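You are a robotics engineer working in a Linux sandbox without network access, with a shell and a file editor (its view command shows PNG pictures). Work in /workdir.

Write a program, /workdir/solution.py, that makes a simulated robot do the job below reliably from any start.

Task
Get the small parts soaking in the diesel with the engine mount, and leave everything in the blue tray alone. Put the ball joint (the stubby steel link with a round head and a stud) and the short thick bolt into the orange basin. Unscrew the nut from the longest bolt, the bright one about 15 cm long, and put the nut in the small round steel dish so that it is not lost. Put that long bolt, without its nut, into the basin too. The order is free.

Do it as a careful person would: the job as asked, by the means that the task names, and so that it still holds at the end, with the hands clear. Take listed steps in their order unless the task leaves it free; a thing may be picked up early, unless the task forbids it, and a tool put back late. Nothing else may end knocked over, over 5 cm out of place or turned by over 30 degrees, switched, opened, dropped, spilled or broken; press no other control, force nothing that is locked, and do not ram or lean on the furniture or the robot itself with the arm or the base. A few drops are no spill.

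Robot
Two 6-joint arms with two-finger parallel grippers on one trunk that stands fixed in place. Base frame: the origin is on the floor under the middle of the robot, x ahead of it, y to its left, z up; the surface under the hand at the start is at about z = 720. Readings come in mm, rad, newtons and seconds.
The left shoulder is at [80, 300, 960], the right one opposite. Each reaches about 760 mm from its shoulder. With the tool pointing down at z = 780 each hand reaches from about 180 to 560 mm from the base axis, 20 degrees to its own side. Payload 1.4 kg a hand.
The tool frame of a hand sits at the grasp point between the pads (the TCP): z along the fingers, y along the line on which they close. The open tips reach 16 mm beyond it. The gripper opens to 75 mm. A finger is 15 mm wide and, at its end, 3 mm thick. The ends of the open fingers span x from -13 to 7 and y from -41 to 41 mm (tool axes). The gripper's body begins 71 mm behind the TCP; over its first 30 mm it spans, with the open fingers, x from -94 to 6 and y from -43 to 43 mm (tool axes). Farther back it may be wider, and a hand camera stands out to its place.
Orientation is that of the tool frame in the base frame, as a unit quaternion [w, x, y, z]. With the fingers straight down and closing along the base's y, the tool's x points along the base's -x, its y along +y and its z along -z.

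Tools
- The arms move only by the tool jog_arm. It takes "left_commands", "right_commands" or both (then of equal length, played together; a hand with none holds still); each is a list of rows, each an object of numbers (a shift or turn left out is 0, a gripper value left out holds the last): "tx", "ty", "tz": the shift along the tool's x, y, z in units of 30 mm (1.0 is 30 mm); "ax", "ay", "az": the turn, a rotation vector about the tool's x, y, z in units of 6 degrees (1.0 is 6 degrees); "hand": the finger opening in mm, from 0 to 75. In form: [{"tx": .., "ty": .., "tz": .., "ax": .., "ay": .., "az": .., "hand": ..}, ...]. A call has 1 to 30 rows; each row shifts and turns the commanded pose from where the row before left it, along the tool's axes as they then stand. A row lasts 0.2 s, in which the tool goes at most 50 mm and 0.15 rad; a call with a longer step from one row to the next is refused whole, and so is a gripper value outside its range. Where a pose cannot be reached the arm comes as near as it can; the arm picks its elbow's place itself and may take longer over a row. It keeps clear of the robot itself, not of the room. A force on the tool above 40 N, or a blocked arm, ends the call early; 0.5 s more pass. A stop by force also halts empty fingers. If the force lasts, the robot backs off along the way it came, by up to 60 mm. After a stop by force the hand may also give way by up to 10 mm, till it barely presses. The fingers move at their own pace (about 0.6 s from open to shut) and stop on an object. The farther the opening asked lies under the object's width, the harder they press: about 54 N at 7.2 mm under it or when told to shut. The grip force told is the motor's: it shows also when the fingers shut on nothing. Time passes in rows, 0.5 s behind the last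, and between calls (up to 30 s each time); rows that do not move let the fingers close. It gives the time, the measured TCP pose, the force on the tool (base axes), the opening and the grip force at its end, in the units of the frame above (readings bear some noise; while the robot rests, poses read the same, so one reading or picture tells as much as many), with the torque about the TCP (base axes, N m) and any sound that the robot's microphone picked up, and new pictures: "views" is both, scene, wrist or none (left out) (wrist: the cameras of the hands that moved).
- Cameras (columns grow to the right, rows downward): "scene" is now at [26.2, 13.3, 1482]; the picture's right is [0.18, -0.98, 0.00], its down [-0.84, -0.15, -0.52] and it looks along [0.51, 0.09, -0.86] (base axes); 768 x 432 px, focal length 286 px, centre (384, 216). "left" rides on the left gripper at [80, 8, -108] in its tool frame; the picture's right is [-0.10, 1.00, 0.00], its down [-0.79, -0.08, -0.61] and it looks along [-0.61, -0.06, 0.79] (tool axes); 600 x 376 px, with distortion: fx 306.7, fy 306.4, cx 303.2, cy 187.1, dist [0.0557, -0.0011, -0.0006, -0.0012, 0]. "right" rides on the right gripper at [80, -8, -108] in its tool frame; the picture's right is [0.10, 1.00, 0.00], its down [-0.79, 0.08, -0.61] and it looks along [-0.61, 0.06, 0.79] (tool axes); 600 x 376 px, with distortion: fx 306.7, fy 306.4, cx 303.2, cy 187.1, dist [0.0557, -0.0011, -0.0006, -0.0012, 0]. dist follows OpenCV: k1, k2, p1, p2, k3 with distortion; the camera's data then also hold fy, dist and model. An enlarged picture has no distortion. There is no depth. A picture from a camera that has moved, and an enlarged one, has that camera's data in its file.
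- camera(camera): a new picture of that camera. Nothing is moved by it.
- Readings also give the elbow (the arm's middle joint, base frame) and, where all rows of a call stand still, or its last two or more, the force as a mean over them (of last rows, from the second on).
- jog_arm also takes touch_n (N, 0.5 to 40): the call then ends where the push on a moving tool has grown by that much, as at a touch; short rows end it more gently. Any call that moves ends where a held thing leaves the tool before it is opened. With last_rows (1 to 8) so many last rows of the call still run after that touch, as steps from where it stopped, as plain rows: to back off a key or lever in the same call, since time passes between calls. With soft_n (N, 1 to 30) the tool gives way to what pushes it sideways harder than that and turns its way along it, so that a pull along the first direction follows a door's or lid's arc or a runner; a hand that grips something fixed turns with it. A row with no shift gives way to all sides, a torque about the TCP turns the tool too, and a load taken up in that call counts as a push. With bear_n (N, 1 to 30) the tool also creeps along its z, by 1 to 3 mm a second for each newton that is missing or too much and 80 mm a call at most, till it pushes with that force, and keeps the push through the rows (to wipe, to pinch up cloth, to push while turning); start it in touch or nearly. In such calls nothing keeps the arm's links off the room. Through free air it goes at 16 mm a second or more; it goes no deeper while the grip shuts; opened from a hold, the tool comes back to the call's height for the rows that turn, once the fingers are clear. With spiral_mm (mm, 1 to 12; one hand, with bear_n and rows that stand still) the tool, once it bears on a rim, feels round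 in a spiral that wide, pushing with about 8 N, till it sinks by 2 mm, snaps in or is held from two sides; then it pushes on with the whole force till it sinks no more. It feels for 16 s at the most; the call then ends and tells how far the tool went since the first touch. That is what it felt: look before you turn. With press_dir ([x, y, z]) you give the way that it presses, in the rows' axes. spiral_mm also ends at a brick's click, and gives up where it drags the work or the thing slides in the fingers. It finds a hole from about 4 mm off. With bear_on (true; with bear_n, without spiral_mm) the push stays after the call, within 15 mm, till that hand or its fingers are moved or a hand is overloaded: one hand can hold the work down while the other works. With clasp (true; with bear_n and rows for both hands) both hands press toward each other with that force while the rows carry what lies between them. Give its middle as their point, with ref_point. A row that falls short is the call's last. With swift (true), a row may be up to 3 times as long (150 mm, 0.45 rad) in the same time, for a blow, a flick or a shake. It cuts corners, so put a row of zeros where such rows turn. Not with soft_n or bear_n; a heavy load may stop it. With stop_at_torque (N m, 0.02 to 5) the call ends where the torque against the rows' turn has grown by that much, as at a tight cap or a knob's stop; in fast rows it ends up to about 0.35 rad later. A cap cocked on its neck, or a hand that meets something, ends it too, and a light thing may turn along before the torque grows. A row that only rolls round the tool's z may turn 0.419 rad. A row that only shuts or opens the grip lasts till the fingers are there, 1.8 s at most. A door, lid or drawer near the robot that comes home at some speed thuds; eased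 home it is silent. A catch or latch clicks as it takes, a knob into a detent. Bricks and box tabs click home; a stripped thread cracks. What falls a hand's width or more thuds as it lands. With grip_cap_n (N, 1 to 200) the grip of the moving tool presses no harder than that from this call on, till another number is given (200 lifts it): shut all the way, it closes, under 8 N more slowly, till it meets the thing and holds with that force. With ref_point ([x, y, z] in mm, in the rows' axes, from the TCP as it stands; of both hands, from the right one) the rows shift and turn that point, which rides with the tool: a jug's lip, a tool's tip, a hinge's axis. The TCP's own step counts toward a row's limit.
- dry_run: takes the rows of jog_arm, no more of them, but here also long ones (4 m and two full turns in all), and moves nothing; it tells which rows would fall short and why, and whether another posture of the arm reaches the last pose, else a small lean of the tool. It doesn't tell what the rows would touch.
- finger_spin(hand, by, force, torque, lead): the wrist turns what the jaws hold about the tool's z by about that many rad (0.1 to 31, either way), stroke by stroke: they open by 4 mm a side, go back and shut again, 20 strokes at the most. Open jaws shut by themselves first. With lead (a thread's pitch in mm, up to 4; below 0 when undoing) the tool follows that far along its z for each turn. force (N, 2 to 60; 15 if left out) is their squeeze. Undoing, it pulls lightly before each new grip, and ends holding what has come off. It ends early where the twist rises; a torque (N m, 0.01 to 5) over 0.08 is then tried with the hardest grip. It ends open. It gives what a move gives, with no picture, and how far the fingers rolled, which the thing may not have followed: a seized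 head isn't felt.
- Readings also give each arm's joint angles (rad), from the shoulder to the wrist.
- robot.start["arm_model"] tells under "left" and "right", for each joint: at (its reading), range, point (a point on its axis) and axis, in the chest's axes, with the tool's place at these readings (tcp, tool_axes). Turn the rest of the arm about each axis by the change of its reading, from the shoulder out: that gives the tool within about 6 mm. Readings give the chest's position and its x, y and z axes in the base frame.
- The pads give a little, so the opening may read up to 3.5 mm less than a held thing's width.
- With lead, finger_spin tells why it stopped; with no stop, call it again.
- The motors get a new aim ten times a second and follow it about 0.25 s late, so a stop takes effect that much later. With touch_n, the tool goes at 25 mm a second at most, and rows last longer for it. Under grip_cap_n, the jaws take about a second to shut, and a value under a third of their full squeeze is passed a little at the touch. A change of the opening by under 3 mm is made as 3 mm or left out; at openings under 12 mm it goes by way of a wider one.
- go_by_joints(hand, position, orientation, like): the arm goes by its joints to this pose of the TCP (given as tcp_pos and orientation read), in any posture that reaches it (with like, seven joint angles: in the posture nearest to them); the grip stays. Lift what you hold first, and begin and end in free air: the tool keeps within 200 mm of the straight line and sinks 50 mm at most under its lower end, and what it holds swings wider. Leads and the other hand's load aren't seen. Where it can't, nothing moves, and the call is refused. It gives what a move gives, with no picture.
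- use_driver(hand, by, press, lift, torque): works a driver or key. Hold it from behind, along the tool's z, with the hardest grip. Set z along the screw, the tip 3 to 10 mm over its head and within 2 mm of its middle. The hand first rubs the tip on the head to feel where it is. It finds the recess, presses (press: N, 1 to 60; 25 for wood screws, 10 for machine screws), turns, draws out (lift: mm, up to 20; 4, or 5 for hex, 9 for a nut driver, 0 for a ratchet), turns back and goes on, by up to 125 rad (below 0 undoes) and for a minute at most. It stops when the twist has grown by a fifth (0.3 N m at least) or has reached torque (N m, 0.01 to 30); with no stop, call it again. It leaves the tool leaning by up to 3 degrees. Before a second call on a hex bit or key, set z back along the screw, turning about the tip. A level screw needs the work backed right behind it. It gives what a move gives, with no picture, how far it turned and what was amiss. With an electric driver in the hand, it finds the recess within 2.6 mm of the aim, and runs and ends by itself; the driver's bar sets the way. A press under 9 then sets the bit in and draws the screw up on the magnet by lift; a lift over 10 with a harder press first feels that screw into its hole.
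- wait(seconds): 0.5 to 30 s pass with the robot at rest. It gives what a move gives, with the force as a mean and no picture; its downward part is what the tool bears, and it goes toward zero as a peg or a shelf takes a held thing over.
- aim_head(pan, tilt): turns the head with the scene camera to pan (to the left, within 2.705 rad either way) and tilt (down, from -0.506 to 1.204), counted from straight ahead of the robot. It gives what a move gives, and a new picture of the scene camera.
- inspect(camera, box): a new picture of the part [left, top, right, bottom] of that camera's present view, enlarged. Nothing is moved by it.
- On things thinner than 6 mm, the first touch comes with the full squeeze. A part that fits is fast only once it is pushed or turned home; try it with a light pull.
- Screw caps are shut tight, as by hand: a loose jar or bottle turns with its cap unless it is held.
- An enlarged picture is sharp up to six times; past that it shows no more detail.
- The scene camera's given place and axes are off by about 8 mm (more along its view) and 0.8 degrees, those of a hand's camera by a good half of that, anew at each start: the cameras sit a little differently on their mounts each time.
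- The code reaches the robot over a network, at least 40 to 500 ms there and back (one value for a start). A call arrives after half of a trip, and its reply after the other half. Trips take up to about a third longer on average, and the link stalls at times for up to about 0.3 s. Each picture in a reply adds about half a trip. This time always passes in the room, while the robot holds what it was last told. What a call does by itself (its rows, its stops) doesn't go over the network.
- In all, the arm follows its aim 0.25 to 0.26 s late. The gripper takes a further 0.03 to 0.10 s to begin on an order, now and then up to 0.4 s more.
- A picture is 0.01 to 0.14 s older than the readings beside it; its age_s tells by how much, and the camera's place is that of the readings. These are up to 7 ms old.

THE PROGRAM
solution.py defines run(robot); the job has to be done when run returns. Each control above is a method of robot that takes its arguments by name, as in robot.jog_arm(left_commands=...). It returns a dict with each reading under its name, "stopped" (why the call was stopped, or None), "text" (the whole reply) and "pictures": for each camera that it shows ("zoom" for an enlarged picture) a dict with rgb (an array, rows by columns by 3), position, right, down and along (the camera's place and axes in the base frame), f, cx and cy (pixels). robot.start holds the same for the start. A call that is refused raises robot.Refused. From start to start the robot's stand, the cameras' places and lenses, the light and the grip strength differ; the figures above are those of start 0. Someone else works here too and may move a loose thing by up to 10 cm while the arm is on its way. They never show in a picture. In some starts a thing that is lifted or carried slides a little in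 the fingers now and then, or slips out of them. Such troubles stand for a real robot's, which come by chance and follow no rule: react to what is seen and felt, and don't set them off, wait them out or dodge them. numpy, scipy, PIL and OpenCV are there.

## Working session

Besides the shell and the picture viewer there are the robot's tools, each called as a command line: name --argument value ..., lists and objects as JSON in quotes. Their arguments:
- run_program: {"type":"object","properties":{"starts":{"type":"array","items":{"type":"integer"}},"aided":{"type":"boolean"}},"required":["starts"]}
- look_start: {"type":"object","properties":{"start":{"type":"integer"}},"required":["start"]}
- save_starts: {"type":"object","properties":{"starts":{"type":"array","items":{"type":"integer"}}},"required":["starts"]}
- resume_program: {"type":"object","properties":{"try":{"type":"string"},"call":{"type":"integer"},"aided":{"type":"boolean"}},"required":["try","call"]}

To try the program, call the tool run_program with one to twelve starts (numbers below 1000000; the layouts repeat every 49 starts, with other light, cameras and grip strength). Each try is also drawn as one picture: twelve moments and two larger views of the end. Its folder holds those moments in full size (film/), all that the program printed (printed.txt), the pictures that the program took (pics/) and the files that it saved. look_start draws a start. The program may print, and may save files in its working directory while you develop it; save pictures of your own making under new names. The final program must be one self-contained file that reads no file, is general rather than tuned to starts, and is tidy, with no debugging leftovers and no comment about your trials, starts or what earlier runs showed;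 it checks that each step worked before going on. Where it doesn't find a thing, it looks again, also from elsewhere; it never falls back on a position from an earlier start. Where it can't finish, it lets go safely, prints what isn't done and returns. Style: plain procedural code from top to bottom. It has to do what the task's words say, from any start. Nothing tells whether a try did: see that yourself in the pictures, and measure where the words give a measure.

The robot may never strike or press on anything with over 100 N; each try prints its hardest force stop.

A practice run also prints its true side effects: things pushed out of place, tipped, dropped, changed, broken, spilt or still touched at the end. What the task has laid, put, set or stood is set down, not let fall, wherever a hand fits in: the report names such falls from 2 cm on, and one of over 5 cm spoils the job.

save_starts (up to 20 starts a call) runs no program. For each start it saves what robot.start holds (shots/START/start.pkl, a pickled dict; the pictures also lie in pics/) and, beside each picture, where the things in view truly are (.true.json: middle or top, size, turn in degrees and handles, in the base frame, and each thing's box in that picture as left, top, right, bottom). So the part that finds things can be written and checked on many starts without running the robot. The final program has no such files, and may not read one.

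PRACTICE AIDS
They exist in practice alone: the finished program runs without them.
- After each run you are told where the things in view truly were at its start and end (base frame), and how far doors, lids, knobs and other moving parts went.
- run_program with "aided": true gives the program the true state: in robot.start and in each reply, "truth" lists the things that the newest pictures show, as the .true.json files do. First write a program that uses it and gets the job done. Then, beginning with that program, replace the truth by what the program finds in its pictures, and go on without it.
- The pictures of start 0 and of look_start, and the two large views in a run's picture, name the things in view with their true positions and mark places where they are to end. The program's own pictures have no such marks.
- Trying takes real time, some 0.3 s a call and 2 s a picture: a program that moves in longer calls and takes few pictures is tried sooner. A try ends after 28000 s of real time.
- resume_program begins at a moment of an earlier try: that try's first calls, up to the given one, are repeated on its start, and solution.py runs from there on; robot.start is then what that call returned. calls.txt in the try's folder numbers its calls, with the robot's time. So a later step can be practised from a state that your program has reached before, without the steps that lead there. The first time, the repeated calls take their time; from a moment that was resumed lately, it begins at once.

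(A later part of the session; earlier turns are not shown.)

```bash
cd /workdir; cat src/30_cam.py src/40_find.py
```

```text
# ---------------------------------------------------------------- cameras

def view_from(picture):
    axes = np.array([picture["right"], picture["down"], picture["along"]], float).T
    return {"rgb": picture["rgb"], "pose": frame(picture["position"], turn(turn_of(axes))),
            "focal": np.array([picture["f"], picture.get("fy", picture["f"])]),
            "centre": np.array([picture["cx"], picture["cy"]]), "dist": picture.get("dist")}


def pixels(view, points):
    seen = carry(inverse(view["pose"]), points)
    flat = seen[..., :2] / np.maximum(seen[..., 2:], 1e-3)
    if view["dist"] is not None:
        k1, k2, p1, p2, _ = view["dist"]
        x, y = np.clip(flat[..., 0], -2, 2), np.clip(flat[..., 1], -2, 2)
        r2 = x * x + y * y
        gain = 1 + r2 * (k1 + r2 * k2)
        flat = np.stack([x * gain + 2 * p1 * x * y + p2 * (r2 + 2 * x * x),
                         y * gain + p1 * (r2 + 2 * y * y) + 2 * p2 * x * y], -1)
    return flat * view["focal"] + view["centre"]


def on_level(pose, rays, height):
    """Where rays, given in a camera's own axes, meet the level plane at this height."""
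    rays = rays @ pose[:3, :3].T
    return pose[:3, 3] + rays * ((height - pose[2, 3]) / rays[..., 2:])


def plain_view(camera):
    """The camera's lens and its best known pose, without a new picture."""
    pose = nudged(S["lens"]["scene"]["pose"], S["head error"]) if camera == "scene" else hand_pose(camera) @ S["eye"][camera]
    return dict(S["lens"][camera], pose=pose)


def look(camera, points=None):
    """A new picture; with points, the enlarged part of the camera's view that holds them."""
    plain = plain_view(camera)
    if points is None:
        picture = act("camera", camera=camera)["pictures"][camera]
    else:
        size = np.array(plain["rgb"].shape[1::-1])
        spots = pixels(S["lens"][camera] if camera == "scene" else plain, points)
        low, high = np.clip(spots.min(0), 0, size), np.clip(spots.max(0), 0, size)
        half = size / 2 * np.clip(((high - low) / size).max(), 1 / 6, 1)
        middle = np.clip((low + high) / 2, half, size - half)
        box = np.r_[middle - half, middle + half].round().astype(int).tolist()
        picture = act("inspect", camera=camera, box=box)["pictures"]["zoom"]
    view = dict(view_from(picture), pose=plain["pose"], camera=camera)
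    view["free"] = np.full(view["rgb"].shape[:2], 255, np.uint8)
    if camera != "scene":
        for side in (1, -1):
            finger = (FINGER_HULL + [0, opening(camera) / 2, 0]) * [1, side, 1]
            corners = pixels(view, carry(hand_pose(camera), finger)).astype(np.int32)
            cv2.fillConvexPoly(view["free"], cv2.convexHull(corners), 0)
        body = pixels(view, carry(hand_pose(camera), BODY_HULL)).astype(np.int32)
        cv2.fillConvexPoly(view["free"], cv2.convexHull(body), 0)
    return view


def area_around(middle, reach):
    return np.array([middle[0] - reach, middle[0] + reach, middle[1] - reach, middle[1] + reach]).round()


def corners_of(area, height):
    return [(x, y, height) for x in area[:2] for y in area[2:]]


def area_grid(area, height, step):
    x, y = np.meshgrid(np.arange(area[0], area[1], step), np.arange(area[2], area[3], step), indexing="ij")
    return np.stack([x, y, np.full_like(x, height)], -1)


def plan_view(views, area, height, step):
    """The pictures as seen from straight above (rows along x, columns along y), and where they show anything."""
    x, y = np.ogrid[area[0]:area[1]:step, area[2]:area[3]:step]
    image, seen = np.zeros((x.size, y.size, 3), np.uint8), np.zeros((x.size, y.size), bool)
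    for view in views:
        (fx, fy), (cx, cy), (along, eye) = view["focal"], view["centre"], view["pose"][:3, 2:].T
        to_camera = inverse(view["pose"])[:3] @ [[0, step, area[0]], [step, 0, area[2]], [0, 0, height], [0, 0, 1]]
        spots, _ = cv2.initUndistortRectifyMap(np.array([[fx, 0, cx], [0, fy, cy], [0, 0, 1]]), view["dist"],
                                               np.linalg.inv(to_camera), np.eye(3), seen.shape[::-1], cv2.CV_32FC2)
        depth = along[0] * x + (along[1] * y + along[2] * height - along @ eye)
        free = (cv2.remap(view["free"], spots, None, cv2.INTER_LINEAR) == 255) & (depth > 0.4 * np.hypot(x - eye[0], y - eye[1]))
        if free.any():
            rgb = blur(view["rgb"], max(0.3, 0.4 * step * fx / np.median(depth[free][::50])))
            image[free] = cv2.remap(rgb, spots, None, cv2.INTER_LINEAR)[free]
            seen |= free
    return image, seen


def brightness(rgb):
    return np.log(cv2.cvtColor(rgb, cv2.COLOR_RGB2GRAY).astype(np.float32) + 15)


def blur(image, width):
    return cv2.GaussianBlur(image, (0, 0), width)


def blur_seen(image, seen, width):
    weight = seen.astype(np.float32)
    return blur(image * weight, width) / np.maximum(blur(weight, width), 1e-3)


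def peak(scores):
    return np.array(np.unravel_index(scores.argmax(), scores.shape))


# ---------------------------------------------------------------- calibration

def fingertip_shift(hand):
    """How far the fingertips appear from where they should, in the tool's axes."""
    tool = hand_pose(hand)
    view = look(hand, carry(tool, [(0, y, z) for y in (-52, 52) for z in (-5, 25)]))
    light = blur(brightness(view["rgb"]), 1.0)
    reach = int(0.1 * view["focal"][0])
    slope_v, slope_u = (np.pad(slope, 3 * reach) for slope in np.gradient(light))
    outlines, normals, spots = [], [], []
    for side in (1, -1):
        corners = (FINGERTIP + [0, opening(hand) / 2, 0]) * [1, side, 1]
        marks = np.vstack([np.linspace(a, b, 6, endpoint=False) for a, b in zip(corners, corners[1:])] + [corners[-1]])
        along = unit(np.diff(pixels(view, carry(tool, marks)), axis=0))
        outlines.append((marks[1:] + marks[:-1]) / 2)
        normals.append(side * along[:, ::-1] * [-1, 1])
        expected, score = pixels(view, carry(tool, outlines[-1])), 0
        for (u, v), normal in zip(expected.round().astype(int) + 2 * reach, normals[-1]):
            window = np.s_[v:v + 2 * reach + 1, u:u + 2 * reach + 1]
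            score = score + np.tanh(8 * (slope_u[window] * normal[0] + slope_v[window] * normal[1]))
        spots.append(expected + peak(score)[::-1] - reach)
    outline, normal, spot = np.vstack(outlines), np.vstack(normals), np.vstack(spots)
    shift = least_squares(lambda d: (pixels(view, carry(tool, outline + d)) - spot).ravel(), np.zeros(3)).x
    across = pixels(view, carry(tool, outline + shift))[:, None] + normal[:, None] * np.arange(-5, 5.1, 0.25)[:, None]
    rise = np.gradient(map_coordinates(light, across[..., ::-1].transpose(2, 0, 1), order=1, mode="nearest"), axis=1)
    edge = across[np.arange(len(across)), rise.argmax(1)]
    return least_squares(lambda d: ((pixels(view, carry(tool, outline + d)) - edge) * normal).sum(1),
                         shift, loss="soft_l1").x


def stone_pattern(image, seen):
    light = brightness(image)
    return (blur_seen(light, seen, 1) - blur_seen(light, seen, 7)) * seen


def match_bench(view, pattern):
    """Rays of a hand camera and the spots of the bench's pattern that they show, or None."""
    first, half = view["pose"], 18
    for reach in (45, 6):
        image, seen = plan_view([view], BENCH_AREA, BENCH, 1)
        grid = area_grid(BENCH_AREA, BENCH, 1.0)
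        seen &= np.linalg.norm(grid - view["pose"][:3, 3], axis=2) < 1.7 * (view["pose"][2, 3] - BENCH)
        own = stone_pattern(image, seen)
        usable = cv2.erode(seen.astype(np.uint8), np.ones((2 * half + 1,) * 2), borderValue=0)
        cells = 12 * np.argwhere(usable[::12, ::12])
        padded, pairs = np.pad(pattern, half + reach), []
        for i, j in cells[::1 + len(cells) // 250]:
            window = padded[i:i + 2 * (half + reach) + 1, j:j + 2 * (half + reach) + 1]
            scores = cv2.matchTemplate(window, own[i - half:i + half + 1, j - half:j + half + 1], cv2.TM_CCOEFF_NORMED)
            a, b = peak(scores)
            if scores[a, b] > 0.5 and 0 < min(a, b) and max(a, b) < 2 * reach:
                fine = [(s[0] - s[2]) / (2 * (s[0] + s[2] - 2 * s[1]) - 1e-9)
                        for s in (scores[a - 1:a + 2, b], scores[a, b - 1:b + 2])]
                pairs.append((grid[i, j], grid[i, j] + [a + fine[0] - reach, b + fine[1] - reach, 0]))
        if len(pairs) < 20:
            return None
        here, there = np.array(pairs).transpose(1, 0, 2)
        agree = cv2.findHomography(here[:, :2], there[:, :2], cv2.RANSAC, 0.7 + reach / 25)[1].ravel() > 0
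        if agree.sum() < 20:
            return None
        rays, spots = carry(inverse(view["pose"]), here[agree]), there[agree]
        fit = least_squares(lambda d: np.r_[(on_level(nudged(first, d), rays, BENCH) - spots).ravel(), d / POSE_SCALE / 50],
                            np.zeros(6), x_scale=POSE_SCALE)
        view = dict(view, pose=nudged(first, fit.x))
    thin = 1 + len(rays) // 60
    return rays[::thin], spots[::thin]


def beside_basin(hand, x, y, z, yaw, pitch, lean):
    """A tool pose on the hand's own side of the basin."""
    side = SIDE[hand]
    return frame((S["basin"][0] + x, S["basin"][1] + y * side, z),
                 about("x", lean * side) @ about("y", pitch) @ about("z", yaw * side) @ DOWN)


def calibrate(tiles):
    """Measures the errors of the cameras' mounts and of the joints' zeros from views of the bench."""
    pattern, sights = stone_pattern(*plan_view(tiles, BENCH_AREA, BENCH, 1)), []
    head = plain_view("scene")["pose"]
    for hand in HANDS:
        shifts = []
        set_grip(hand, 75)
        for pose in (beside_basin(hand, *place) for place in CALIBRATION_POSES):
            if room_at(hand, pose, gripper_balls(hand, 75)) < 35:
                continue
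            travel(hand, pose)
            if len(shifts) < 3:
                shifts.append(fingertip_shift(hand))
            match = match_bench(look(hand), pattern)
            if match:
                sights.append((hand, joints_of(hand), read_pose(hand), match[0], carry(inverse(head), match[1])))
        if sum(sight[0] == hand for sight in sights) < 3:
            raise Setback("the %s camera cannot be matched to the bench" % hand)
        S["eye"][hand] = shifted(S["eye"][hand], -np.median(shifts, axis=0))
        park(hand)

    def unpack(errors, hand):
        own, at = errors[6:22] if hand == "left" else errors[22:38], S["model"][hand]["at"]
        arm = np.insert(own[:13], 2, 0) + np.r_[np.zeros(13), WRIST_SAG]
        arm[7:10] += chain(hand, at)[0][:3, 3] - chain(hand, at, arm)[0][:3, 3] + own[6:9]
        return arm, frame((6, 0, TIP), turn(own[13:])) @ frame((-6, 0, -TIP)) @ S["eye"][hand]

    def misfit(scaled):
        errors, misses = scaled * spread, [scaled]
        scene = nudged(head, errors[:6])
        for (hand, joints, read, rays, scene_rays), play in zip(sights, errors[38:].reshape(-1, 6)):
            arm, eye = unpack(errors, hand)
            pose = nudged(correction(hand, joints, arm) @ read, play) @ eye
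            misses.append((on_level(pose, rays, BENCH) - on_level(scene, scene_rays, BENCH))[:, :2].ravel() / 0.7)
        return np.concatenate(misses)

    per_hand = [0.008] * 3 + [0.035] * 3 + [1] * 3 + [0.008, 0.008, 0.001, 0.004] + [0.006] * 3
    spread = np.r_[[7] * 3, [0.01] * 3, per_hand * 2, ([0.8] * 3 + [0.002] * 3) * len(sights)]
    errors = least_squares(misfit, np.zeros(len(spread)), max_nfev=6).x * spread
    S["head error"] = errors[:6]
    for hand in HANDS:
        S["errors"][hand], S["eye"][hand] = unpack(errors, hand)


# ---------------------------------------------------------------- finding things

def edge_field(light, floor=0.05):
    """Two channels that tell the direction of the edges, whichever side is the brighter."""
    along_x, along_y = np.gradient(light)
    strength = along_x ** 2 + along_y ** 2 + floor ** 2
    return np.dstack([(along_x ** 2 - along_y ** 2) / strength, 2 * along_x * along_y / strength])


def correlate(image, template):
    """The sum of products for the template's middle at each pixel."""
    half = template.shape[0] // 2
    padded = cv2.copyMakeBorder(image, half, half, half, half, cv2.BORDER_CONSTANT)
    return cv2.matchTemplate(padded, template.astype(np.float32), cv2.TM_CCORR)


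def ring_score(image, seen, radius):
    """For each pixel, the share of a circle round it that runs along edges."""
    x, y = np.mgrid[-radius - 4:radius + 5, -radius - 4:radius + 5]
    weight, angle = np.exp(-(np.hypot(x, y) - radius) ** 2 / 2), 2 * np.arctan2(y, x)
    field = edge_field(blur(brightness(image), 0.7)) * cv2.erode(seen.astype(np.uint8), np.ones((5, 5)))[..., None]
    return correlate(field, np.dstack([np.cos(angle), np.sin(angle)]) * (weight / weight.sum())[..., None])


def orange(image):
    red, green, blue = blur(image, 1).astype(np.float32).transpose(2, 0, 1) + 10
    return (red > 1.35 * green) & (red > 1.8 * blue)


def find_basin():
    """Finds the basin, and the engine mount in it unless the basin stands where it stood.  False if it is not seen."""
    area, (radius, height) = np.array([300, 1100, -600, 600]), BASIN_WALL[-1]
    image, seen = plan_view([look("scene")], area, BENCH + height, 2)
    x, y = np.mgrid[-110:111, -110:111]
    wall = (np.hypot(x, y) > 70) & (np.hypot(x, y) < 100)
    colour = correlate((orange(image) & seen).astype(np.float32), wall / wall.sum())
    if colour.max() < 0.3:
        return False
    area = area_around(area[::2] + 2 * peak(colour), 270)
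    view = look("scene", corners_of(area_around(area[::2] + 270, 235), BENCH + height))
    image, seen = plan_view([view], area, BENCH + height, 1)
    rim = np.minimum(ring_score(image, seen, radius + 5), ring_score(image, seen, radius - 5))[230:310, 230:310]
    basin = area[::2] + 230 + peak(rim)
    note("basin", basin, colour.max(), rim.max())
    if rim.max() < 0.2:
        return False
    if "basin" not in S or np.linalg.norm(basin - S["basin"]) > 3:
        score, mount = find_mount(view, basin)
        note("mount", score, mount[:2, 3] - basin, heading(mount[:, 0]))
        if score < 0.5:
            return False
        S.update(basin=basin, mount=mount)
    return True


def find_mount(view, basin):
    """The best fit of the bright top edges of the engine mount's two plates: its score and the mount's pose."""
    area = area_around(basin, 190)
    image, _ = plan_view([view], area, BENCH + MOUNT_BLOCKS[1, 1, 2], 1)
    (xx, xy), (_, yy) = map(np.gradient, np.gradient(blur(np.log(image.min(2).astype(np.float32) + 15), 1.8)))
    x, y, best = *np.mgrid[-105:106, -105:106], (0, 0, 0, 0)
    for yaw in range(-90, 90, 2):
        c, s = about("z", yaw)[:2, 0].tolist()
        ridges = np.clip(-20 * (c * c * xx + 2 * c * s * xy + s * s * yy), 0, 1)
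        deep, wide = c * x + s * y, abs(c * y - s * x)
        lines = np.exp(-(deep - 3) ** 2) + np.exp(-(deep - 50) ** 2)
        plates, beyond = lines * (wide < 60), lines * (abs(wide - 74) < 8)
        scores = correlate(cv2.dilate(ridges, np.ones((2, 2))), (plates - beyond) / plates.sum())[90:290, 90:290]
        best = max(best, (scores.max(), yaw, *(area[::2] + 90 + peak(scores))))
    return best[0], frame((*best[2:], BENCH), about("z", best[1]))


def find_dish(camera, area):
    """Finds the dish by its rim.  False if it is not seen."""
    radius, height = DISH_WALL[-1]
    view = look(camera, corners_of(area, BENCH + height) if camera == "scene" else None)
    image, seen = plan_view([view], area, BENCH + height, 1)
    scores = ring_score(image, seen & ~orange(image), radius)
    note("dish", camera, area[::2] + peak(scores), scores.max())
    if scores.max() < 0.25:
        return False
    S["dish"] = area[::2] + peak(scores)
    return True


def steel_features(light, seen=None):
    """Edge direction, darkness and highlights of a plan view at 0.5 mm a pixel, brought to 1 mm a pixel."""
    light = blur(light, 0.8)
    matt = cv2.morphologyEx(light, cv2.MORPH_OPEN, cv2.getStructuringElement(cv2.MORPH_ELLIPSE, (13, 13)))
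    around = blur(matt, 20) if seen is None else blur_seen(matt, seen, 20)
    features = np.dstack([edge_field(light), 1.5 * np.clip(around - matt, -0.3, 0.6), 2 * np.clip(light - matt - 0.3, 0, 0.8)])
    if seen is not None:
        features *= cv2.erode(seen.astype(np.uint8), np.ones((7, 7)))[..., None]
    return np.ascontiguousarray(blur(features, 1.8)[::2, ::2])


def sketch(name, axes, ray):
    """The features that a part with these axes shows in a plan view, when it is seen along the ray."""
    half = int(max(np.hypot(*end) for piece in PARTS[name]["pieces"] for end in piece[:2])) + 18
    spots = (area_grid([-half, half + 0.1] * 2, 0, 0.5) @ axes).astype(np.float32)
    grey, nearest, ray = np.zeros(spots.shape[:2]), np.full(spots.shape[:2], np.inf), ray @ axes
    for start, end, radius, finish in PARTS[name]["pieces"]:
        start, end = np.r_[start, 0], np.r_[end, 0]
        along = unit(end - start)
        sideways = unit(np.cross(along, ray))
        inward = np.cross(sideways, along)
        length, across, depth = ((spots - start) @ np.array([along, sideways, inward]).T).transpose(2, 0, 1)
        chord, slope = np.sqrt(np.maximum(radius ** 2 - across ** 2, 0)), ray @ along + 1e-6
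        caps = -length / slope, (along @ (end - start) - length) / slope
        wall = (-chord - depth) / (ray @ inward)
        enter = np.maximum(wall, np.minimum(*caps))
        hit = (enter < np.minimum((chord - depth) / (ray @ inward), np.maximum(*caps))) & (enter < nearest)
        dark, shine, width = FINISHES[finish]
        grey[hit] = dark + shine * np.exp(-(across[hit] / radius / width) ** 4) * (enter == wall)[hit]
        nearest[hit] = enter[hit]
    body = (nearest < np.inf).astype(np.float32)
    return steel_features(np.log(15 + np.where(body > 0, grey, 110 * (1 - 0.6 * blur(body, 6)))).astype(np.float32))


def find_part(name, views, area, heed, like=None):
    """The best fit of a lying part to the heeded spots of a plan view: its score and its pose.

    With like, the part lies about that way round.
    """
    height = BENCH + PARTS[name]["height"]
    image, seen = plan_view(views, area, height, 0.5)
    features, spots = steel_features(brightness(image), seen) * heed[..., None], area_grid(area, height, 1.0)

    def fit(yaw, roll, cell, reach):
        low, high = np.maximum(np.subtract(cell, reach), 0), np.add(cell, reach)
        window = features[low[0]:high[0], low[1]:high[1]]
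        template = sketch(name, about("z", yaw) @ about("x", roll), unit(spots[cell] - views[0]["pose"][:3, 3]))
        weight, own = np.minimum(1, 4 * blur(np.linalg.norm(template, axis=2), 2)), (template ** 2).sum()
        common, energy = correlate(window, template), correlate((window ** 2).sum(2), weight)
        scores = common * (1.4 / (np.maximum(energy, 0) + own) + 0.3 / own)
        return float(scores.max()), yaw, roll, tuple(peak(scores) + low)

    step = 4 if name in ("long bolt", "bare bolt") else 30 if name == "nut" else 10
    yaws, flips, rolls = range(0, 360, step), (0, 180), (0, 180) if name == "ball joint" else (0,)
    if like is not None:
        yaws, flips, rolls = heading(like[:, 0]) + np.arange(-40, 41, step), (0,), (0 if like[2, 2] > 0 else 180,)
    cells = np.argwhere(heed)
    if not len(cells):
        return 0, None
    middle, reach = tuple((cells.min(0) + cells.max(0)) // 2), np.ptp(cells, axis=0) // 2 + 10
    _, yaw, _, cell = max(fit(yaw, roll, middle, reach) for yaw in yaws for roll in rolls)
    fits = [fit(yaw + flip + change, roll, cell, 130)
            for flip, roll, change in product(flips, rolls, np.linspace(-step, step, 7))]
    score, yaw, roll, cell = max(fits)
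    note(name, "score", score, "at", spots[cell], "yaw", yaw % 360, "roll", roll,
         "next", max([0] + [f[0] for f in fits if abs(f[1] - yaw) > 90 or f[2] != roll]))
    return score, frame(spots[cell], about("z", yaw) @ about("x", roll))


def survey():
    """Enlarged pictures of the bench within the arms' reach."""
    return [look("scene", corners_of([x, x + 250, y - 190, y + 190], BENCH)) for x in (500, 280) for y in (-360, 360, 0)]


def darkening(before, after, area):
    """How much darker each spot of a plan view has become between two surveys."""
    old, new = (brightness(plan_view(views, area, BENCH + 8, 1)[0]) for views in (before, after))
    return blur(old - new, 1) - np.median(old - new)


def past_rim(eye, spots, middle, wall):
    """How far outside a vessel's rim the lines of sight from a camera to these spots pass."""
    radius, height = wall[-1]
    return np.linalg.norm(on_level(eye, carry(inverse(eye), spots), BENCH + height)[..., :2] - middle, axis=-1) - radius


def open_bench(view, area):
    """Where in a plan view a camera sees the bench itself, and not the vessels."""
    spots = area_grid(area, BENCH + 8, 1.0)
    return ((past_rim(view["pose"], spots, S["basin"], BASIN_WALL) > 6) & (past_rim(view["pose"], spots, S["dish"], DISH_WALL) > 6)
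            & (np.linalg.norm(spots[..., :2] - S["dish"], axis=-1) > DISH_WALL[-1][0]))


def locate(name, tiles):
    """The pose of a part on the bench, or None.  It is sought at its first place and wherever something is new."""
    darker = darkening(S["first survey"], tiles, BENCH_AREA)
    heed = np.zeros(darker.shape, np.uint8)
    if name in S["first place"]:
        for x, y, _, radius in placed(S["first place"][name], part_balls(name)):
            cv2.circle(heed, (int(y - BENCH_AREA[2]), int(x - BENCH_AREA[0])), int(radius) + 8, 1, -1)
        if (blur(np.abs(darker), 2.5) * heed).max() < 0.15:
            return S["first place"][name]
    heed |= cv2.dilate(blur(darker, 5), np.ones((13, 13))) > 0.12
    score, lying = find_part(name, tiles, BENCH_AREA, heed & open_bench(tiles[0], BENCH_AREA))
    return lying if score > 0.33 else None


def search_with_hands(name):
    """Looks for a part with the hands' cameras, from either side of the basin."""
    for hand in HANDS:
        pose = beside_basin(hand, -200, 340, 930, 35, 0, 0)
        if room_at(hand, pose, gripper_balls(hand, 75)) > 35:
            set_grip(hand, 75)
            travel(hand, pose)
            view, area = look(hand), area_around(S["basin"] + [-110, 300 * SIDE[hand]], 200)
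            park(hand)
            score, lying = find_part(name, [view], area, open_bench(view, area))
            if score > (0.5 if name == "ball joint" else 0.7):
                return lying
    return None


def new_in_basin(before, after):
    area = area_around(S["basin"], BASIN_WALL[3][0])
    inside = np.linalg.norm(area_grid(area, BENCH, 1.0)[..., :2] - S["basin"], axis=2) < BASIN_WALL[3][0]
    count = (blur(np.abs(darkening(before, after, area)), 2.5)[inside] > 0.25).sum()
    note("new in basin", count)
    return count > 150


def nut_in_dish():
    """Whether a dark spot of a nut's size lies on the dish's bright floor."""
    area, (radius, height) = area_around(S["dish"], 80), DISH_WALL[0]
    view, spots = look("scene", corners_of(area, BENCH)), area_grid(area, BENCH + height, 1.0)
    floor = ((np.linalg.norm(spots[..., :2] - S["dish"], axis=2) < radius - 5)
             & (past_rim(view["pose"], spots, S["dish"], DISH_WALL) < -6) & (past_rim(view["pose"], spots, S["basin"], BASIN_WALL) > 12))
    light = brightness(plan_view([view], area, BENCH + height, 1)[0])
    dark = blur(np.clip(np.median(light[floor]) - light, 0, 1) * floor, 4).max() if floor.any() else 0
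    note("dark in dish", dark)
    return dark > 0.45
```

```bash
cd /workdir; cat src/50_handle.py src/60_nut.py src/80_begin.py dev/hooks.py dev/t8.py dev/full.py dev/build.sh
```

```text
# ---------------------------------------------------------------- taking and setting down

def holds(hand):
    return 5 < opening(hand) < 35


def plan_grasp(hand, name, lying):
    """The best way to grip the lying part across its axis: the tool's pose and the part's pose in it, or None.

    A small part may be taken askew; the closing fingers then turn it straight.
    """
    fingers, tips = gripper_balls(hand, 36), np.array([(x, y, TIP) for x in (-5, 6) for y in (-8, 8)])
    others = [placed(pose, part_balls(other)) for other, pose in S["lying"].items() if other != name]
    skews = {"nut": range(0, 180, 30), "short bolt": (0, 15, -15, 30, -30), "ball joint": (0, 15, -15)}.get(name, (0,))
    grips, options = PARTS[name]["grips"], []
    for grip, swing, skew, pitch, lean in product(grips, (0, 180), skews, (0, 12, 24, 36, 45, 52, -15, -30), range(-30, 31, 10)):
        straight = frame(carry(lying, (grip, 0, 0)), about("z", skew) @ lying[:3, :3]) @ frame((-grip, 0, 0))
        axes = about("z", heading(straight[:, 0]) + swing) @ about("x", 180 + lean) @ about("y", -pitch)
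        grasp = frame(carry(lying, (grip, 0, 0)), axes)
        grasp = backed(grasp, (carry(grasp, tips)[:, 2].min() - BENCH - 1) / axes[2, 2])
        cost = 0.15 * abs(pitch) + 0.5 * abs(lean) + (name != "nut") * (0.2 * abs(skew) + swing / 15) + abs(grip - grips[0]) ** 0.75
        balls = placed(grasp, fingers)
        gap = min(clearance(balls), 20, *[gap_between(balls, other) + 10 for other in others])
        options.append((gap - cost, gap, cost, grasp, straight))
    best = (-1000, None)
    for hope, gap, cost, grasp, straight in sorted(options, key=lambda option: -option[0]):
        if hope > best[0] and gap > 3:
            gap = min(gap, room_at(hand, grasp, fingers), room_at(hand, backed(grasp, 60), fingers))
            if gap > 3 and gap - cost > best[0]:
                best = (gap - cost, (grasp, inverse(grasp) @ straight))
                S["gap"] = gap
    if best[1]: note("grasp", hand, name, "merit", best[0], "gap", S["gap"], "z", best[1][0][:3, 2], "y", best[1][0][:3, 1], "grip", inverse(best[1][1])[:3, 3])
    return best[1]


def still_there(hand, name, lying):
    """Whether the hand's camera sees the part where the head's camera saw it."""
    view, area = look(hand), area_around(lying[:2, 3], 110)
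    score, seen = find_part(name, [view], area, np.ones((220, 220), bool), like=lying)
    aside = np.cross(seen[:3, 3] - lying[:3, 3], unit(lying[:3, 3] - view["pose"][:3, 3]))
    return score > 0.3 and np.linalg.norm(aside) < 7 and (degrees_between(seen, lying) < 18 or name == "nut")


def take(hand, name, grasp, in_hand):
    """Takes up a lying part after a last look at it from close by; that look is overruled if the head sees no change."""
    lying = S["lying"][name]
    set_grip(hand, 36)
    travel(hand, backed(grasp, 60), within=3)
    if distance(lying, S["doubted"]) > 3 and not still_there(hand, name, lying):
        S["doubted"] = lying
        raise Setback("the %s is not where it was" % name)
    above = shifted(grasp, (1.5 + 11 * abs(grasp[2, 1])) * UP)
    line(hand, backed(above, 15), within=1.2)
    line(hand, above, pace=5)
    settle(hand, above, 2.5, tries=2)
    note("above grasp", change_between(hand_pose(hand), above)[:3], S["reading"][hand + "_wrist_force"])
    line(hand, grasp)
    note("at grasp", change_between(hand_pose(hand), grasp)[:3], S["reading"][hand + "_wrist_force"])
    set_grip(hand, 0)
    note("gripped", name, opening(hand), change_between(hand_pose(hand), grasp)[:3], S["reading"][hand + "_wrist_force"])
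    if not 5 < opening(hand) < 24:
        raise Setback("the %s hand missed the %s" % (hand, name))
    S["held"][hand], S["in hand"][hand] = name, in_hand
    del S["lying"][name]
    line(hand, shifted(backed(grasp, 20), 6 * UP), pace=8)


def plan_release(hand, spots, yaws):
    """The best way to lay the held part at one of the spots (x, y, cost): the tool's pose and its way out."""
    name = S["held"][hand]
    in_tool = np.vstack([gripper_balls(hand, opening(hand) + 14), load_balls(hand)])
    from_middle = inverse(S["in hand"][hand] @ frame(PARTS[name]["middle"]))
    pitches = {"long bolt": (0, 2, -2), "bare bolt": (0, 2, -2), "nut": range(-50, 51, 10)}.get(name, (0, 15, -15, 30, -30))
    options = []
    for yaw, pitch, roll in product(yaws, pitches, range(0, 360, 10)):
        turned = frame(axes=about("z", yaw) @ about("y", pitch) @ about("x", roll)) @ from_middle
        for x, y, cost in spots if turned[2, 2] < -0.45 else ():
            balls = placed(shifted(turned, (x, y, 0)), in_tool)
            level = (floor_under(balls) + balls[:, 3] - balls[:, 2]).max() + 1.5
            crowding = max([0] + [4 - gap_between(balls + [0, 0, level, 0], laid) for laid in S["laid"]])
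            for height in level, level + 7:
                gap = min(clearance(balls + [0, 0, height, 0]), 15)
                merit = gap - cost - 0.7 * height - 0.4 * crowding - 6 * turned[2, 2]
                options.append((merit, gap, shifted(turned, (x, y, height))))
    for merit, gap, tool in sorted(options, key=lambda option: -option[0]):
        if gap > 3 and room_at(hand, tool, in_tool) > gap - 3:
            for away in unit(np.outer((0, 1, 4), UP) - tool[:3, 2]):
                if min(room_at(hand, shifted(tool, step * away), in_tool) for step in (30, 60, 90)) > gap - 3:
                    note("release", hand, name, "gap", gap, "middle", carry(tool @ inverse(from_middle), (0, 0, 0)),
                         "axis", (tool @ inverse(from_middle))[:3, 0], "z", tool[:3, 2], "away", away)
                    return tool, away
    raise Setback("the %s hand has no way to set the %s down" % (hand, name))


def set_down(hand, tool, away):
    """Lowers the held part from the start of its way in, lets go and comes out again."""
    line(hand, shifted(tool, 12 * away), pace=15, within=2)
    line(hand, tool, pace=5)
    settle(hand, tool, 4, tries=2)
    if not holds(hand):
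        raise Setback("the %s is no longer in the %s hand" % (S["held"][hand], hand))
    note("at release", change_between(hand_pose(hand), tool)[:3])
    set_grip(hand, opening(hand) + 14)
    S["held"][hand] = None
    line(hand, shifted(tool, 90 * away), pace=12)


def put_in_basin(hand):
    name, planned_for = S["held"][hand], None
    for _ in range(4):
        if not find_basin() and planned_for is None:
            raise Setback("the basin is not to be seen")
        if S["basin"] is planned_for:
            laid = placed(tool, load_balls(hand))
            set_down(hand, tool, away)
            S["laid"].append(laid)
            return S["delivered"].add(name)
        planned_for = S["basin"]
        spots = [(*carry(S["mount"], (*np.add(SOAKING_PLACES[name], shift), 0))[:2], 0.5 * np.hypot(*shift))
                 for shift in ((0, 0), (-6, 0), (-14, 0), (-4, 12), (-4, -12))]
        turns = (90, -90, 84, -84, 96, -96) if name == "bare bolt" else range(0, 360, 15)
        tool, away = plan_release(hand, spots, heading(S["mount"][:, 0]) + np.array(turns))
        travel(hand, shifted(tool, 90 * away), within=4)
    raise Setback("the basin keeps moving")


def put_in_dish(hand):
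    for _ in range(4):
        planned_for = S["dish"]
        inward = unit(S["model"][hand]["point"][0][:2] - planned_for)
        spots = [(*(planned_for + shift * inward), 0.1 * abs(shift)) for shift in (0, 15, -15, -30)]
        tool, away = plan_release(hand, spots, heading(inward) + np.arange(0, 360, 20))
        travel(hand, shifted(tool, 90 * away), within=4)
        if not (find_dish(hand, area_around(planned_for, 200)) or find_dish("scene", area_around(planned_for, 200))):
            raise Setback("the dish is not to be seen")
        if np.linalg.norm(S["dish"] - planned_for) < 10:
            set_down(hand, tool, away)
            return S["delivered"].add("nut")
    raise Setback("the dish keeps moving")


def put_back(hand):
    """Lays the held part on the free bench, where both hands reach it, its tip towards the robot."""
    tool, away = plan_release(hand, WORK_PLACES + np.r_[S["basin"], 0], range(120, 241, 15))
    travel(hand, shifted(tool, 90 * away), within=4)
    set_down(hand, tool, away)


# ---------------------------------------------------------------- the long bolt and its nut

def hand_over():
    """Passes the long bolt from the left hand into the right one, which takes it from the side."""
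    if S["in hand"]["left"][0, 0] < 0 or inverse(S["in hand"]["left"])[0, 3] > -30:
        return put_back("left")
    giving = np.vstack([gripper_balls("left", 36), load_balls("left")])
    taking, options = gripper_balls("right", 60), []
    for (x, y, cost), height, yaw, lean in product(WORK_PLACES, (830, 855, 880), (135, 150), (0, 15, -15, -28)):
        bolt = frame((*(S["basin"] + [x, y]), height), about("z", yaw))
        left, right = bolt @ frame(axes=about("x", lean)) @ inverse(S["in hand"]["left"]), bolt @ SIDE_GRIP
        gap = min(room_at("right", right, taking), 40)
        if gap > 10 and gap_between(placed(left, gripper_balls("left", 36)), placed(right, taking)) > 4:
            poses = left, backed(left, 50), shifted(left, 110 * right[:3, 2])
            gap = min(gap, *[room_at("left", pose, giving) for pose in poses])
            options.append((gap - 0.1 * height - 0.1 * abs(lean) - cost, gap, left, right))
    _, gap, left, right = max(options, key=lambda option: option[0], default=(0, 0, None, None))
    if gap < 10:
        raise Setback("there is no place to pass the bolt")
    note("handover", gap, right[:3, 3], right[:3, 2], left[:3, 2])
    waiting = shifted(left, 110 * right[:3, 2])
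    travel("left", waiting, within=3)
    set_grip("right", 60)
    travel("right", right, within=2)
    left = hand_pose("right") @ inverse(right) @ left
    line("left", left, pace=12, within=1.5)
    look("right"); look("scene", corners_of(area_around(right[:2, 3], 130), right[2, 3]))
    set_grip("right", 0)
    note("passed", opening("right"), change_between(hand_pose("right"), right)[:3])
    if not 6 < opening("right") < 12:
        set_grip("right", 60)
        line("left", waiting)
        raise Setback("the right hand missed the bolt")
    S["held"], S["in hand"]["right"] = {"left": None, "right": S["held"]["left"]}, inverse(SIDE_GRIP)
    line("left", backed(left, 50), grip=36)
    if not holds("right"):
        raise Setback("the bolt was lost as it was passed")


def over_nut(bolt, along, roll):
    """The left tool's pose on the bolt's axis, facing its tip."""
    return bolt @ frame((along, 0, 0), about("y", -90) @ about("z", 180 + roll))


def plan_unscrewing():
    """Where the right hand is to hold the bolt, tip up, and the roll at which the left hand's strokes begin."""
    holding, turning = np.vstack([gripper_balls("right", 10), load_balls("right")]), gripper_balls("left", 38)
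    options = []
    for (x, y, cost), height, yaw, tilt in product(WORK_PLACES, (845, 865, 885), (135, 150), (10, 20, 30)):
        bolt = frame((*(S["basin"] + [x, y]), height), about("z", yaw) @ about("y", tilt - 90))
        gap = min(room_at("right", bolt @ SIDE_GRIP, holding), 32)
        options.append((gap - 0.1 * height - 0.1 * tilt - cost, gap, bolt))
    for _, gap, bolt in sorted(options, key=lambda option: -option[0]):
        for first in (75, 60, 90, 45) if gap > 15 else ():
            poses = [over_nut(bolt, along, first - roll) for along in (45, 135) for roll in (-10, 90, 190)]
            if all(room_at("left", pose, turning) > 20 for pose in poses):
                note("unscrew at", gap, bolt[:3, 3], bolt[:3, 0], first)
                return bolt, first
    raise Setback("there is no place to unscrew the nut")


def left_on_bolt():
    """The left tool's place in the frame of the bolt that the right hand holds."""
    return carry(inverse(held_pose("right")), hand_pose("left")[:3, 3])


def centre_on_grip(roll, before=None):
    """Corrects where the bolt is taken to be by where the shut left hand has been drawn."""
    across, closing = over_nut(np.eye(4), 0, roll)[:3, :2].T
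    shift = (left_on_bolt() @ closing) * closing
    if before is not None:
        shift += ((left_on_bolt() + before) @ across / 2) * across
    S["in hand"]["right"] = S["in hand"]["right"] @ frame(0.7 * shift)


def feel_for_nut(first):
    """Pinches its way down the thread, from two sides in turn, until the fingertips meet the nut; then opens around it."""
    for step, along in enumerate(range(84, 43, -5)):
        roll = first - 90 * (step % 2)
        line("left", over_nut(held_pose("right"), along, roll), pace=10, within=1.5, grip=38)
        width = set_grip("left", 7)
        note("feel", along, width, left_on_bolt())
        if width > 8.2:
            centre_on_grip(roll)
        if width > NUT_WIDTH - 3.5 and step > 0:
            along = left_on_bolt()[0] - 10
            line("left", over_nut(held_pose("right"), along, first), pace=10, grip=38)
            return along
    raise Setback("the nut was not felt on the bolt")


def roll_left(start, end, first_roll, last_roll, grip, before=(), after=()):
    """One half turn of the left hand about the bolt, with straight moves to other places on the bolt around it."""
    marks = [*((along, first_roll) for along in before), *np.linspace((start, first_roll), (end, last_roll), 9)[1:],
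             *((along, last_roll) for along in after)]
    follow("left", as_read("left", [over_nut(held_pose("right"), *mark) for mark in marks]), 8, grip, swift=True)


def unscrew():
    """Turns the nut off in half turns.  A light pull behind each tells whether it has come free."""
    bolt, first = plan_unscrewing()
    park("left")
    travel("right", bolt @ SIDE_GRIP, within=2)
    set_grip("left", 38)
    travel("left", over_nut(held_pose("right"), 130, first), within=3)
    look("left"); look("scene", corners_of(area_around(bolt[:2, 3], 130), bolt[2, 3]))
    along, last = feel_for_nut(first), first - 180
    look("left")
    for stroke in range(60):
        settle("left", over_nut(held_pose("right"), along, first), 2.5)
        before = left_on_bolt()
        roll_left(along, along + THREAD_PITCH / 2, first, last, NUT_WIDTH - 3, after=[along + 14])
        along += THREAD_PITCH / 2
        if stroke % 6 == 0 or left_on_bolt()[0] - before[0] > 3.5: note(stroke, before - [along, 0, 0], left_on_bolt() - [before[0], 0, 0], opening("left"), opening("right"), S["in hand"]["right"][:3, 3])
        if not holds("right"):
            raise Setback("the bolt has left the right hand")
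        if opening("left") < NUT_WIDTH - 2:
            line("left", over_nut(held_pose("right"), along + 14, last), grip=38)
            roll_left(along + 14, 110, last, first, 38)
            along = feel_for_nut(first)
            continue
        if left_on_bolt()[0] - before[0] > 5:
            line("left", over_nut(held_pose("right"), along + 28, last), pace=8)
            if left_on_bolt()[0] - before[0] > 16:
                break
        centre_on_grip(last, before)
        line("left", over_nut(held_pose("right"), along, last), pace=15)
        roll_left(along, along, last, first, 38)
    else:
        raise Setback("the nut does not come off")
    note("off after", stroke + 1)
    S["held"], S["in hand"]["left"] = {"left": "nut", "right": "bare bolt"}, frame((0, 0, 5), about("x", 180))
    S["to do"] = ["nut", "bare bolt"] + [name for name in S["to do"] if name != "long bolt"]
    S["first place"].pop("long bolt", None)
    line("left", over_nut(held_pose("right"), along + 55, last), grip=0)
    look("left")


# ---------------------------------------------------------------- the job

def read_start(robot):
    start = robot.start
    S.clear()
    S.update({"robot": robot, "reading": start, "chest": np.array(start["chest position"], float),
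              "model": {hand: {key: np.array(value, float) for key, value in start["arm_model"][hand].items()} for hand in HANDS},
              "lens": {camera: view_from(picture) for camera, picture in start["pictures"].items()},
              "errors": {hand: np.zeros(14) for hand in HANDS}, "head error": np.zeros(6),
              "to do": ["long bolt", "short bolt", "ball joint"], "held": dict.fromkeys(HANDS), "in hand": {},
              "first place": {}, "lying": {}, "doubted": np.eye(4), "laid": [], "delivered": set()})
    S["aim"] = {hand: read_pose(hand) for hand in HANDS}
    S["eye"] = {hand: inverse(read_pose(hand)) @ S["lens"][hand]["pose"] for hand in HANDS}


def find_vessels():
    if not any(find_basin() for _ in range(3)):
        raise Setback("the basin with the engine mount was not found")
    if not any(find_dish("scene", np.array([400, 950, y, y + 650])) for y in (0, -650, -325)):
        raise Setback("the dish was not found")


def prepare():
    """Clears the head camera's view, calibrates, and notes where the parts lie."""
    for hand in HANDS:
        follow(hand, as_read(hand, [shifted(hand_pose(hand), 70 * UP), parking_pose(hand)]), 45)
    S["lens"]["scene"] = view_from(act("aim_head", pan=0.0, tilt=1.0)["pictures"]["scene"])
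    find_vessels()
    tiles = survey()
    calibrate(tiles)
    S["first survey"] = S["last survey"] = tiles = [dict(tile, pose=plain_view("scene")["pose"]) for tile in tiles]
    del S["basin"]
    find_vessels()
    for name in S["to do"]:
        score, lying = find_part(name, tiles, BENCH_AREA, open_bench(tiles[0], BENCH_AREA))
        if score > 0.4:
            S["first place"][name] = S["lying"][name] = lying


def has_arrived(name, tiles):
    return nut_in_dish() if name == "nut" else name in SOAKING_PLACES and new_in_basin(S["last survey"], tiles)


def fetch(name):
    """Looks the bench over with both hands parked, and takes the part up unless it has arrived where it belongs."""
    for hand in HANDS:
        park(hand)
    find_vessels()
    tiles = survey()
    if name in S["delivered"] and has_arrived(name, tiles):
        return S["to do"].remove(name)
    lying = locate(name, tiles)
    if lying is None and name not in S["lying"] and has_arrived(name, tiles):
        return S["to do"].remove(name)
    if lying is None:
        lying = search_with_hands(name)
    if lying is None:
        raise Setback("the %s was not found" % name)
    S["lying"][name], S["last survey"] = lying, tiles
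    for hand in HANDS if name in ("long bolt", "bare bolt", "nut") else HANDS[::-1]:
        plan = plan_grasp(hand, name, lying)
        if plan:
            return take(hand, name, *plan)
    raise Setback("neither hand can reach the %s" % name)


def next_step(name):
    left, right = S["held"]["left"], S["held"]["right"]
    if left == "nut":
        put_in_dish("left")
    elif right in SOAKING_PLACES:
        park("left")
        put_in_basin("right")
    elif right == "long bolt" and np.abs(S["in hand"]["right"] @ SIDE_GRIP - np.eye(4))[:3, :3].max() < 0.1:
        unscrew()
    elif left in ("long bolt", "bare bolt"):
        hand_over()
    elif left or right:
        put_back("left" if left else "right")
    else:
        fetch(name)


def recover():
    """After a setback: feels what the hands still hold, draws the empty ones back, and lays the long bolt down to begin it anew."""
    for hand in HANDS:
        if S["held"][hand] and set_grip(hand, 0) < 5:
            print("the %s has slipped from the %s hand" % (S["held"][hand], hand))
            S["held"][hand] = None
    for hand in HANDS:
        away = backed(hand_pose(hand), 55)
        if not S["held"][hand] and distance(away, parking_pose(hand)) > 100 and posture(hand, away, joints_of(hand)) is not None:
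            line(hand, away, pace=12, grip=38)
    for hand in HANDS:
        if S["held"][hand] == "long bolt" or (hand, S["held"][hand]) == ("left", "bare bolt"):
            park(OTHER[hand])
            put_back(hand)


def work():
    """Goes from step to step until each part is done or has met with too many setbacks."""
    setbacks, upset = Counter(), False
    while any(setbacks[name] < 7 for name in S["to do"]):
        name = S["held"]["left"] or S["held"]["right"] or min(S["to do"], key=lambda name: (setbacks[name] + 2) // 4.5)
        setbacks[name] += 0.1
        if setbacks[name] > 12:
            break
        try:
            if upset:
                recover()
            elif setbacks[name] > 7 and name in S["held"].values():
                put_back("left" if S["held"]["left"] else "right")
            else:
                next_step(name)
            upset = False
            checkpoint("s%d" % CALLS[0])
        except Setback as setback:
            print(setback)
            look("scene"); look("left"); look("right")
            setbacks[name] += 1
            upset = True


def run(robot):
    read_start(robot)
    try:
        prepare()
        work()
        for hand in HANDS:
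            if S["held"][hand]:
                put_back(hand)
            park(hand)
    except Setback as setback:
        print(setback)
    print("Not done: " + ", ".join(S["to do"]) if S["to do"] else "All done.")


# ======== development hooks
import pickle, time
np.set_printoptions(precision=2, suppress=True, linewidth=170)
LOG = []
def note(*a):
    _print("[%.0f]" % S["reading"]["clock"], *[round(float(x), 2) if isinstance(x, (float, np.floating)) else (tuple(round(float(y), 2) for y in x) if isinstance(x, tuple) else x) for x in a], file=NOTES[0], flush=True)
import builtins, sys
_print = builtins.print
NOTES = [sys.stdout]
def print(*a):
    if NOTES[0] is not sys.stdout: note("!!", *a)
    if not str(a[0]).startswith("   "): _print(*[str(x)[:70] for x in a])
_look = look
def look(camera, points=None):
    v = _look(camera, points); v["index"] = len(LOG)
    import sys
    LOG.append(dict(v, rgb=cv2.imencode(".jpg", v["rgb"], [1, 97])[1], free=cv2.imencode(".png", v["free"])[1], tag=sys._getframe(1).f_code.co_name, clock=S["reading"]["clock"], hands={h: hand_pose(h) for h in HANDS}, widths={h: opening(h) for h in HANDS}))
    return v
def checkpoint(name):
    d = {k: v for k, v in S.items() if k not in ("robot",) and (k != "tiles" or name == "cal")}
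    d["lens"] = {k: dict(v, rgb=np.zeros(v["rgb"].shape[:2] + (0,))) for k, v in d["lens"].items()}
    d["reading"] = {k: v for k, v in d["reading"].items() if k != "pictures"}
    for k in ("first survey", "last survey"): d[k] = [dict(t, rgb=cv2.imencode(".jpg", t["rgb"], [1, 97])[1], free=cv2.imencode(".png", t["free"])[1]) for t in d[k]]
    pickle.dump(d, open("S_%s.pkl" % name, "wb")); note("checkpoint", name, "calls", CALLS[0])
LOG_INDEX = lambda t: t["index"]
CALLS = [0]
def count_calls(robot):
    class P:
        def __getattr__(s, k):
            a = getattr(robot, k)
            if not callable(a) or k == "Refused": return a
            def f(**kw):
                CALLS[0] += 1
                r = a(**kw)
                for t in r.get("truth") or []:
                    p = t.get("centre") or t.get("middle")
                    if p and not (t["name"] == "bolt nut" and p[0] > 850) and t["name"] in ("ball joint", "wash basin", "thick short bolt", "longest bolt", "bolt nut", "steel parts dish", "engine mount"):
                        if t["name"] not in TRUTH or np.abs(np.subtract(p, TRUTH[t["name"]])).max() > 1.5: note("   truth", t["name"], p, t.get("turn_deg", t.get("yaw", "")))
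                        TRUTH[t["name"]] = p
                for h in HANDS:
                    if h + "_wrist_force" in r and np.linalg.norm(r[h + "_wrist_force"]) > 27: note("   FORCE", h, r[h + "_wrist_force"], sys._getframe(3).f_code.co_name, sys._getframe(4).f_code.co_name)
                if r.get("stopped"): print("   STOPPED", k, r["stopped"])
                if "sound" in r.get("text", "") or "heard" in r.get("text", ""): print("   SOUND", [l for l in r["text"].split("\n") if "sound" in l or "heard" in l])
                return r
            return f
    return P()
TRUTH = {}
def restore(robot, path):
    S.update(pickle.load(open(path, "rb"))); S["robot"] = robot
    un = lambda l: dict(l, rgb=cv2.imdecode(l["rgb"], 1), free=cv2.imdecode(l["free"], 0))
    for k in ("first survey", "last survey"): S[k] = [un(t) for t in S[k]]
    if robot: S["reading"] = robot.wait(seconds=0.5)
def dump():
    pickle.dump(LOG, open("log.pkl", "wb"))
def run(robot):
    NOTES[0] = open("notes.txt", "w")
    t = time.time(); c = time.process_time()
    try: trial(count_calls(robot))
    finally:
        dump(); print("real", round(time.time() - t), "cpu", round(time.process_time() - c), "MB", __import__("resource").getrusage(0).ru_maxrss // 1000)
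def trial(robot):
    read_start(robot)
    S["to do"] = ["short bolt", "ball joint"]
    prepare()
    work()
    print("left", S["to do"])
def trial(robot): real_run(robot)
#!/bin/bash
# build.sh trial.py : development build
cd /workdir
cat src/*.py | sed 's/^def run(robot)/def real_run(robot)/' > dev/prog.py
cat dev/hooks.py >> dev/prog.py
cat dev/prog.py $1 > solution.py
python3 -m py_compile solution.py
```

```bash
cd /workdir; ls runs/021_start14 | head -40; grep -v "truth" runs/021_start14/notes.txt | cut -c1-260 | head -70; sed -n 1,60p runs/021_start14/calls.txt | cut -c1-200
```

```text
S_s119.pkl
S_s150.pkl
S_s171.pkl
S_s183.pkl
S_s194.pkl
S_s224.pkl
S_s255.pkl
S_s286.pkl
S_s88.pkl
calls.txt
film
film.png
log.pkl
notes.txt
pics
printed.txt
solution.py
[7] basin [609 -58] 0.78 0.43
[7] mount 0.97 [ 10. -17.] 30.0
[7] dish scene [641 262] 0.69
[81] ASTRAY right [-21.7    5.1    5.1    0.02   0.11   0.  ] clock: 80.8
left_tcp_pos: [299.9, 520.4, 956.5]
left_orientation: [-0.005, -0.38, 0.925, 0.001]
left_wrist_force: [3.0, 2.0, 1.1]
left_wrist_torque: [0.04, 0.04, -0.04]
left_gripper_width: 75.0
left_gripper_force: 0.2
left_joint angles: [-0.744, 0.387, 0.0, 1.454, 1.309, 1.578, 0.037]
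left_elbow: [147.9, 380.8, 1204.0]
right_tcp_pos: [410.7, -393.1, 924.9]
right_orientation: [-0.031, 0.002, 0.999,
[87] ASTRAY right [30.7  -8.   -0.2  -0.02 -0.13 -0.  ] clock: 86.8
left_tcp_pos: [299.8, 520.3, 956.5]
left_orientation: [-0.005, -0.38, 0.925, 0.001]
left_wrist_force: [2.6, 2.5, 1.0]
left_wrist_torque: [0.04, 0.01, -0.03]
left_gripper_width: 75.0
left_gripper_force: 0.0
left_joint angles: [-0.744, 0.387, 0.0, 1.456, 1.309, 1.578, 0.037]
left_elbow: [147.9, 380.8, 1204.0]
right_tcp_pos: [388.3, -450.0, 860.2]
right_orientation: [-0.049, -0.574, 0.816
[130] basin [591 -50] 0.78 0.56
[130] mount 0.96 [  9. -17.] 30.0
[130] dish scene [619 270] 0.69
[130] short bolt score 0.87 at [ 340. -220.  727.] yaw 176.67 roll 0 next 0.5
[130] ball joint score 0.61 at [ 428. -303.  731.] yaw 183.33 roll 0 next 0.53
[130] basin [591 -50] 0.78 0.56
[130] dish scene [619 270] 0.69
[130] grasp right short bolt merit 16.4 gap 20 z [ 0.41 -0.02 -0.91] y [0.06 1.   0.  ] grip [ 7.92  0.   11.06]
[188] ASTRAY right [ -1.64  10.71 -17.35  -0.02   0.07   0.03] clock: 187.8
left_tcp_pos: [299.5, 519.6, 957.8]
left_orientation: [-0.003, -0.381, 0.925, 0.001]
left_wrist_force: [1.0, 0.5, -0.9]
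left_wrist_torque: [0.03, 0.05, -0.01]
left_gripper_width: 75.0
left_gripper_force: 0.1
left_joint angles: [-0.745, 0.38, 0.0, 1.459, 1.307, 1.576, 0.037]
left_elbow: [147.1, 379.9, 1204.9]
right_tcp_pos: [308.1, -202.3, 819.6]
right_orientation: [0.301, 0.059, 0.952
[189] short bolt score 0.84 at [ 342. -218.  727.] yaw 180.0 roll 0 next 0
[191] ASTRAY right [ 18.5    0.21 -44.82  -0.01   0.02   0.  ] clock: 190.9
left_tcp_pos: [299.5, 519.6, 957.8]
left_orientation: [-0.003, -0.381, 0.925, 0.001]
left_wrist_force: [1.0, 0.1, 0.6]
left_wrist_torque: [0.0, 0.01, 0.0]
left_gripper_width: 75.0
left_gripper_force: 0.0
left_joint angles: [-0.745, 0.38, 0.0, 1.459, 1.307, 1.576, 0.037]
left_elbow: [147.1, 379.9, 1204.9]
right_tcp_pos: [308.1, -202.2, 819.7]
right_orientation: [0.301, 0.058, 0.952, 0.
[192] ASTRAY right [ 15.63   0.18 -38.09  -0.01   0.01   0.  ] clock: 191.9
left_tcp_pos: [299.5, 519.6, 957.8]
left_orientation: [-0.003, -0.381, 0.925, 0.001]
left_wrist_force: [0.3, 0.9, -0.2]
left_wrist_torque: [0.01, 0.03, -0.03]
left_gripper_width: 75.0
left_gripper_force: 0.0
left_joint angles: [-0.745, 0.38, 0.0, 1.459, 1.307, 1.576, 0.037]
left_elbow: [147.1, 379.9, 1204.9]
right_tcp_pos: [308.2, -202.2, 819.7]
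right_orientation: [0.301, 0.058, 0.952
[193] ASTRAY right [ 15.64   0.18 -38.09  -0.01   0.01   0.  ] clock: 192.8
left_tcp_pos: [299.5, 519.6, 957.8]
left_orientation: [-0.003, -0.381, 0.925, 0.001]
1 2.7 s jog_arm
2 5.5 s jog_arm
3 6.8 s aim_head
4 7.2 s camera
5 7.6 s inspect
6 10.5 s inspect
7 11.0 s inspect
8 11.4 s inspect
9 11.8 s inspect
10 12.2 s inspect
11 12.6 s inspect
12 12.9 s inspect
13 14.4 s jog_arm
14 17.8 s jog_arm
15 18.1 s inspect
16 18.5 s camera
17 22.0 s jog_arm
18 22.2 s inspect
19 22.6 s camera
20 28.0 s jog_arm
21 28.3 s inspect
22 28.7 s camera
23 36.2 s jog_arm
24 38.1 s jog_arm
25 38.4 s camera
26 43.7 s jog_arm
27 43.9 s camera
28 48.0 s jog_arm
29 48.2 s camera
30 59.5 s jog_arm
31 60.5 s jog_arm
32 60.7 s camera
33 70.7 s jog_arm
34 72.7 s jog_arm
35 73.9 s jog_arm
36 76.6 s jog_arm
37 76.9 s inspect
38 77.3 s camera
39 80.8 s jog_arm
40 81.1 s inspect
41 81.5 s camera
42 86.8 s jog_arm
43 87.1 s inspect
44 87.5 s camera
45 94.8 s jog_arm
46 96.8 s jog_arm
47 97.0 s camera
48 102.4 s jog_arm
49 102.7 s camera
50 106.5 s jog_arm
51 106.8 s camera
52 118.0 s jog_arm
53 118.5 s camera
54 128.1 s jog_arm
55 129.6 s jog_arm
56 136.7 s camera
57 137.1 s inspect
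58 139.6 s inspect
59 170.0 s camera
60 170.6 s inspect
```

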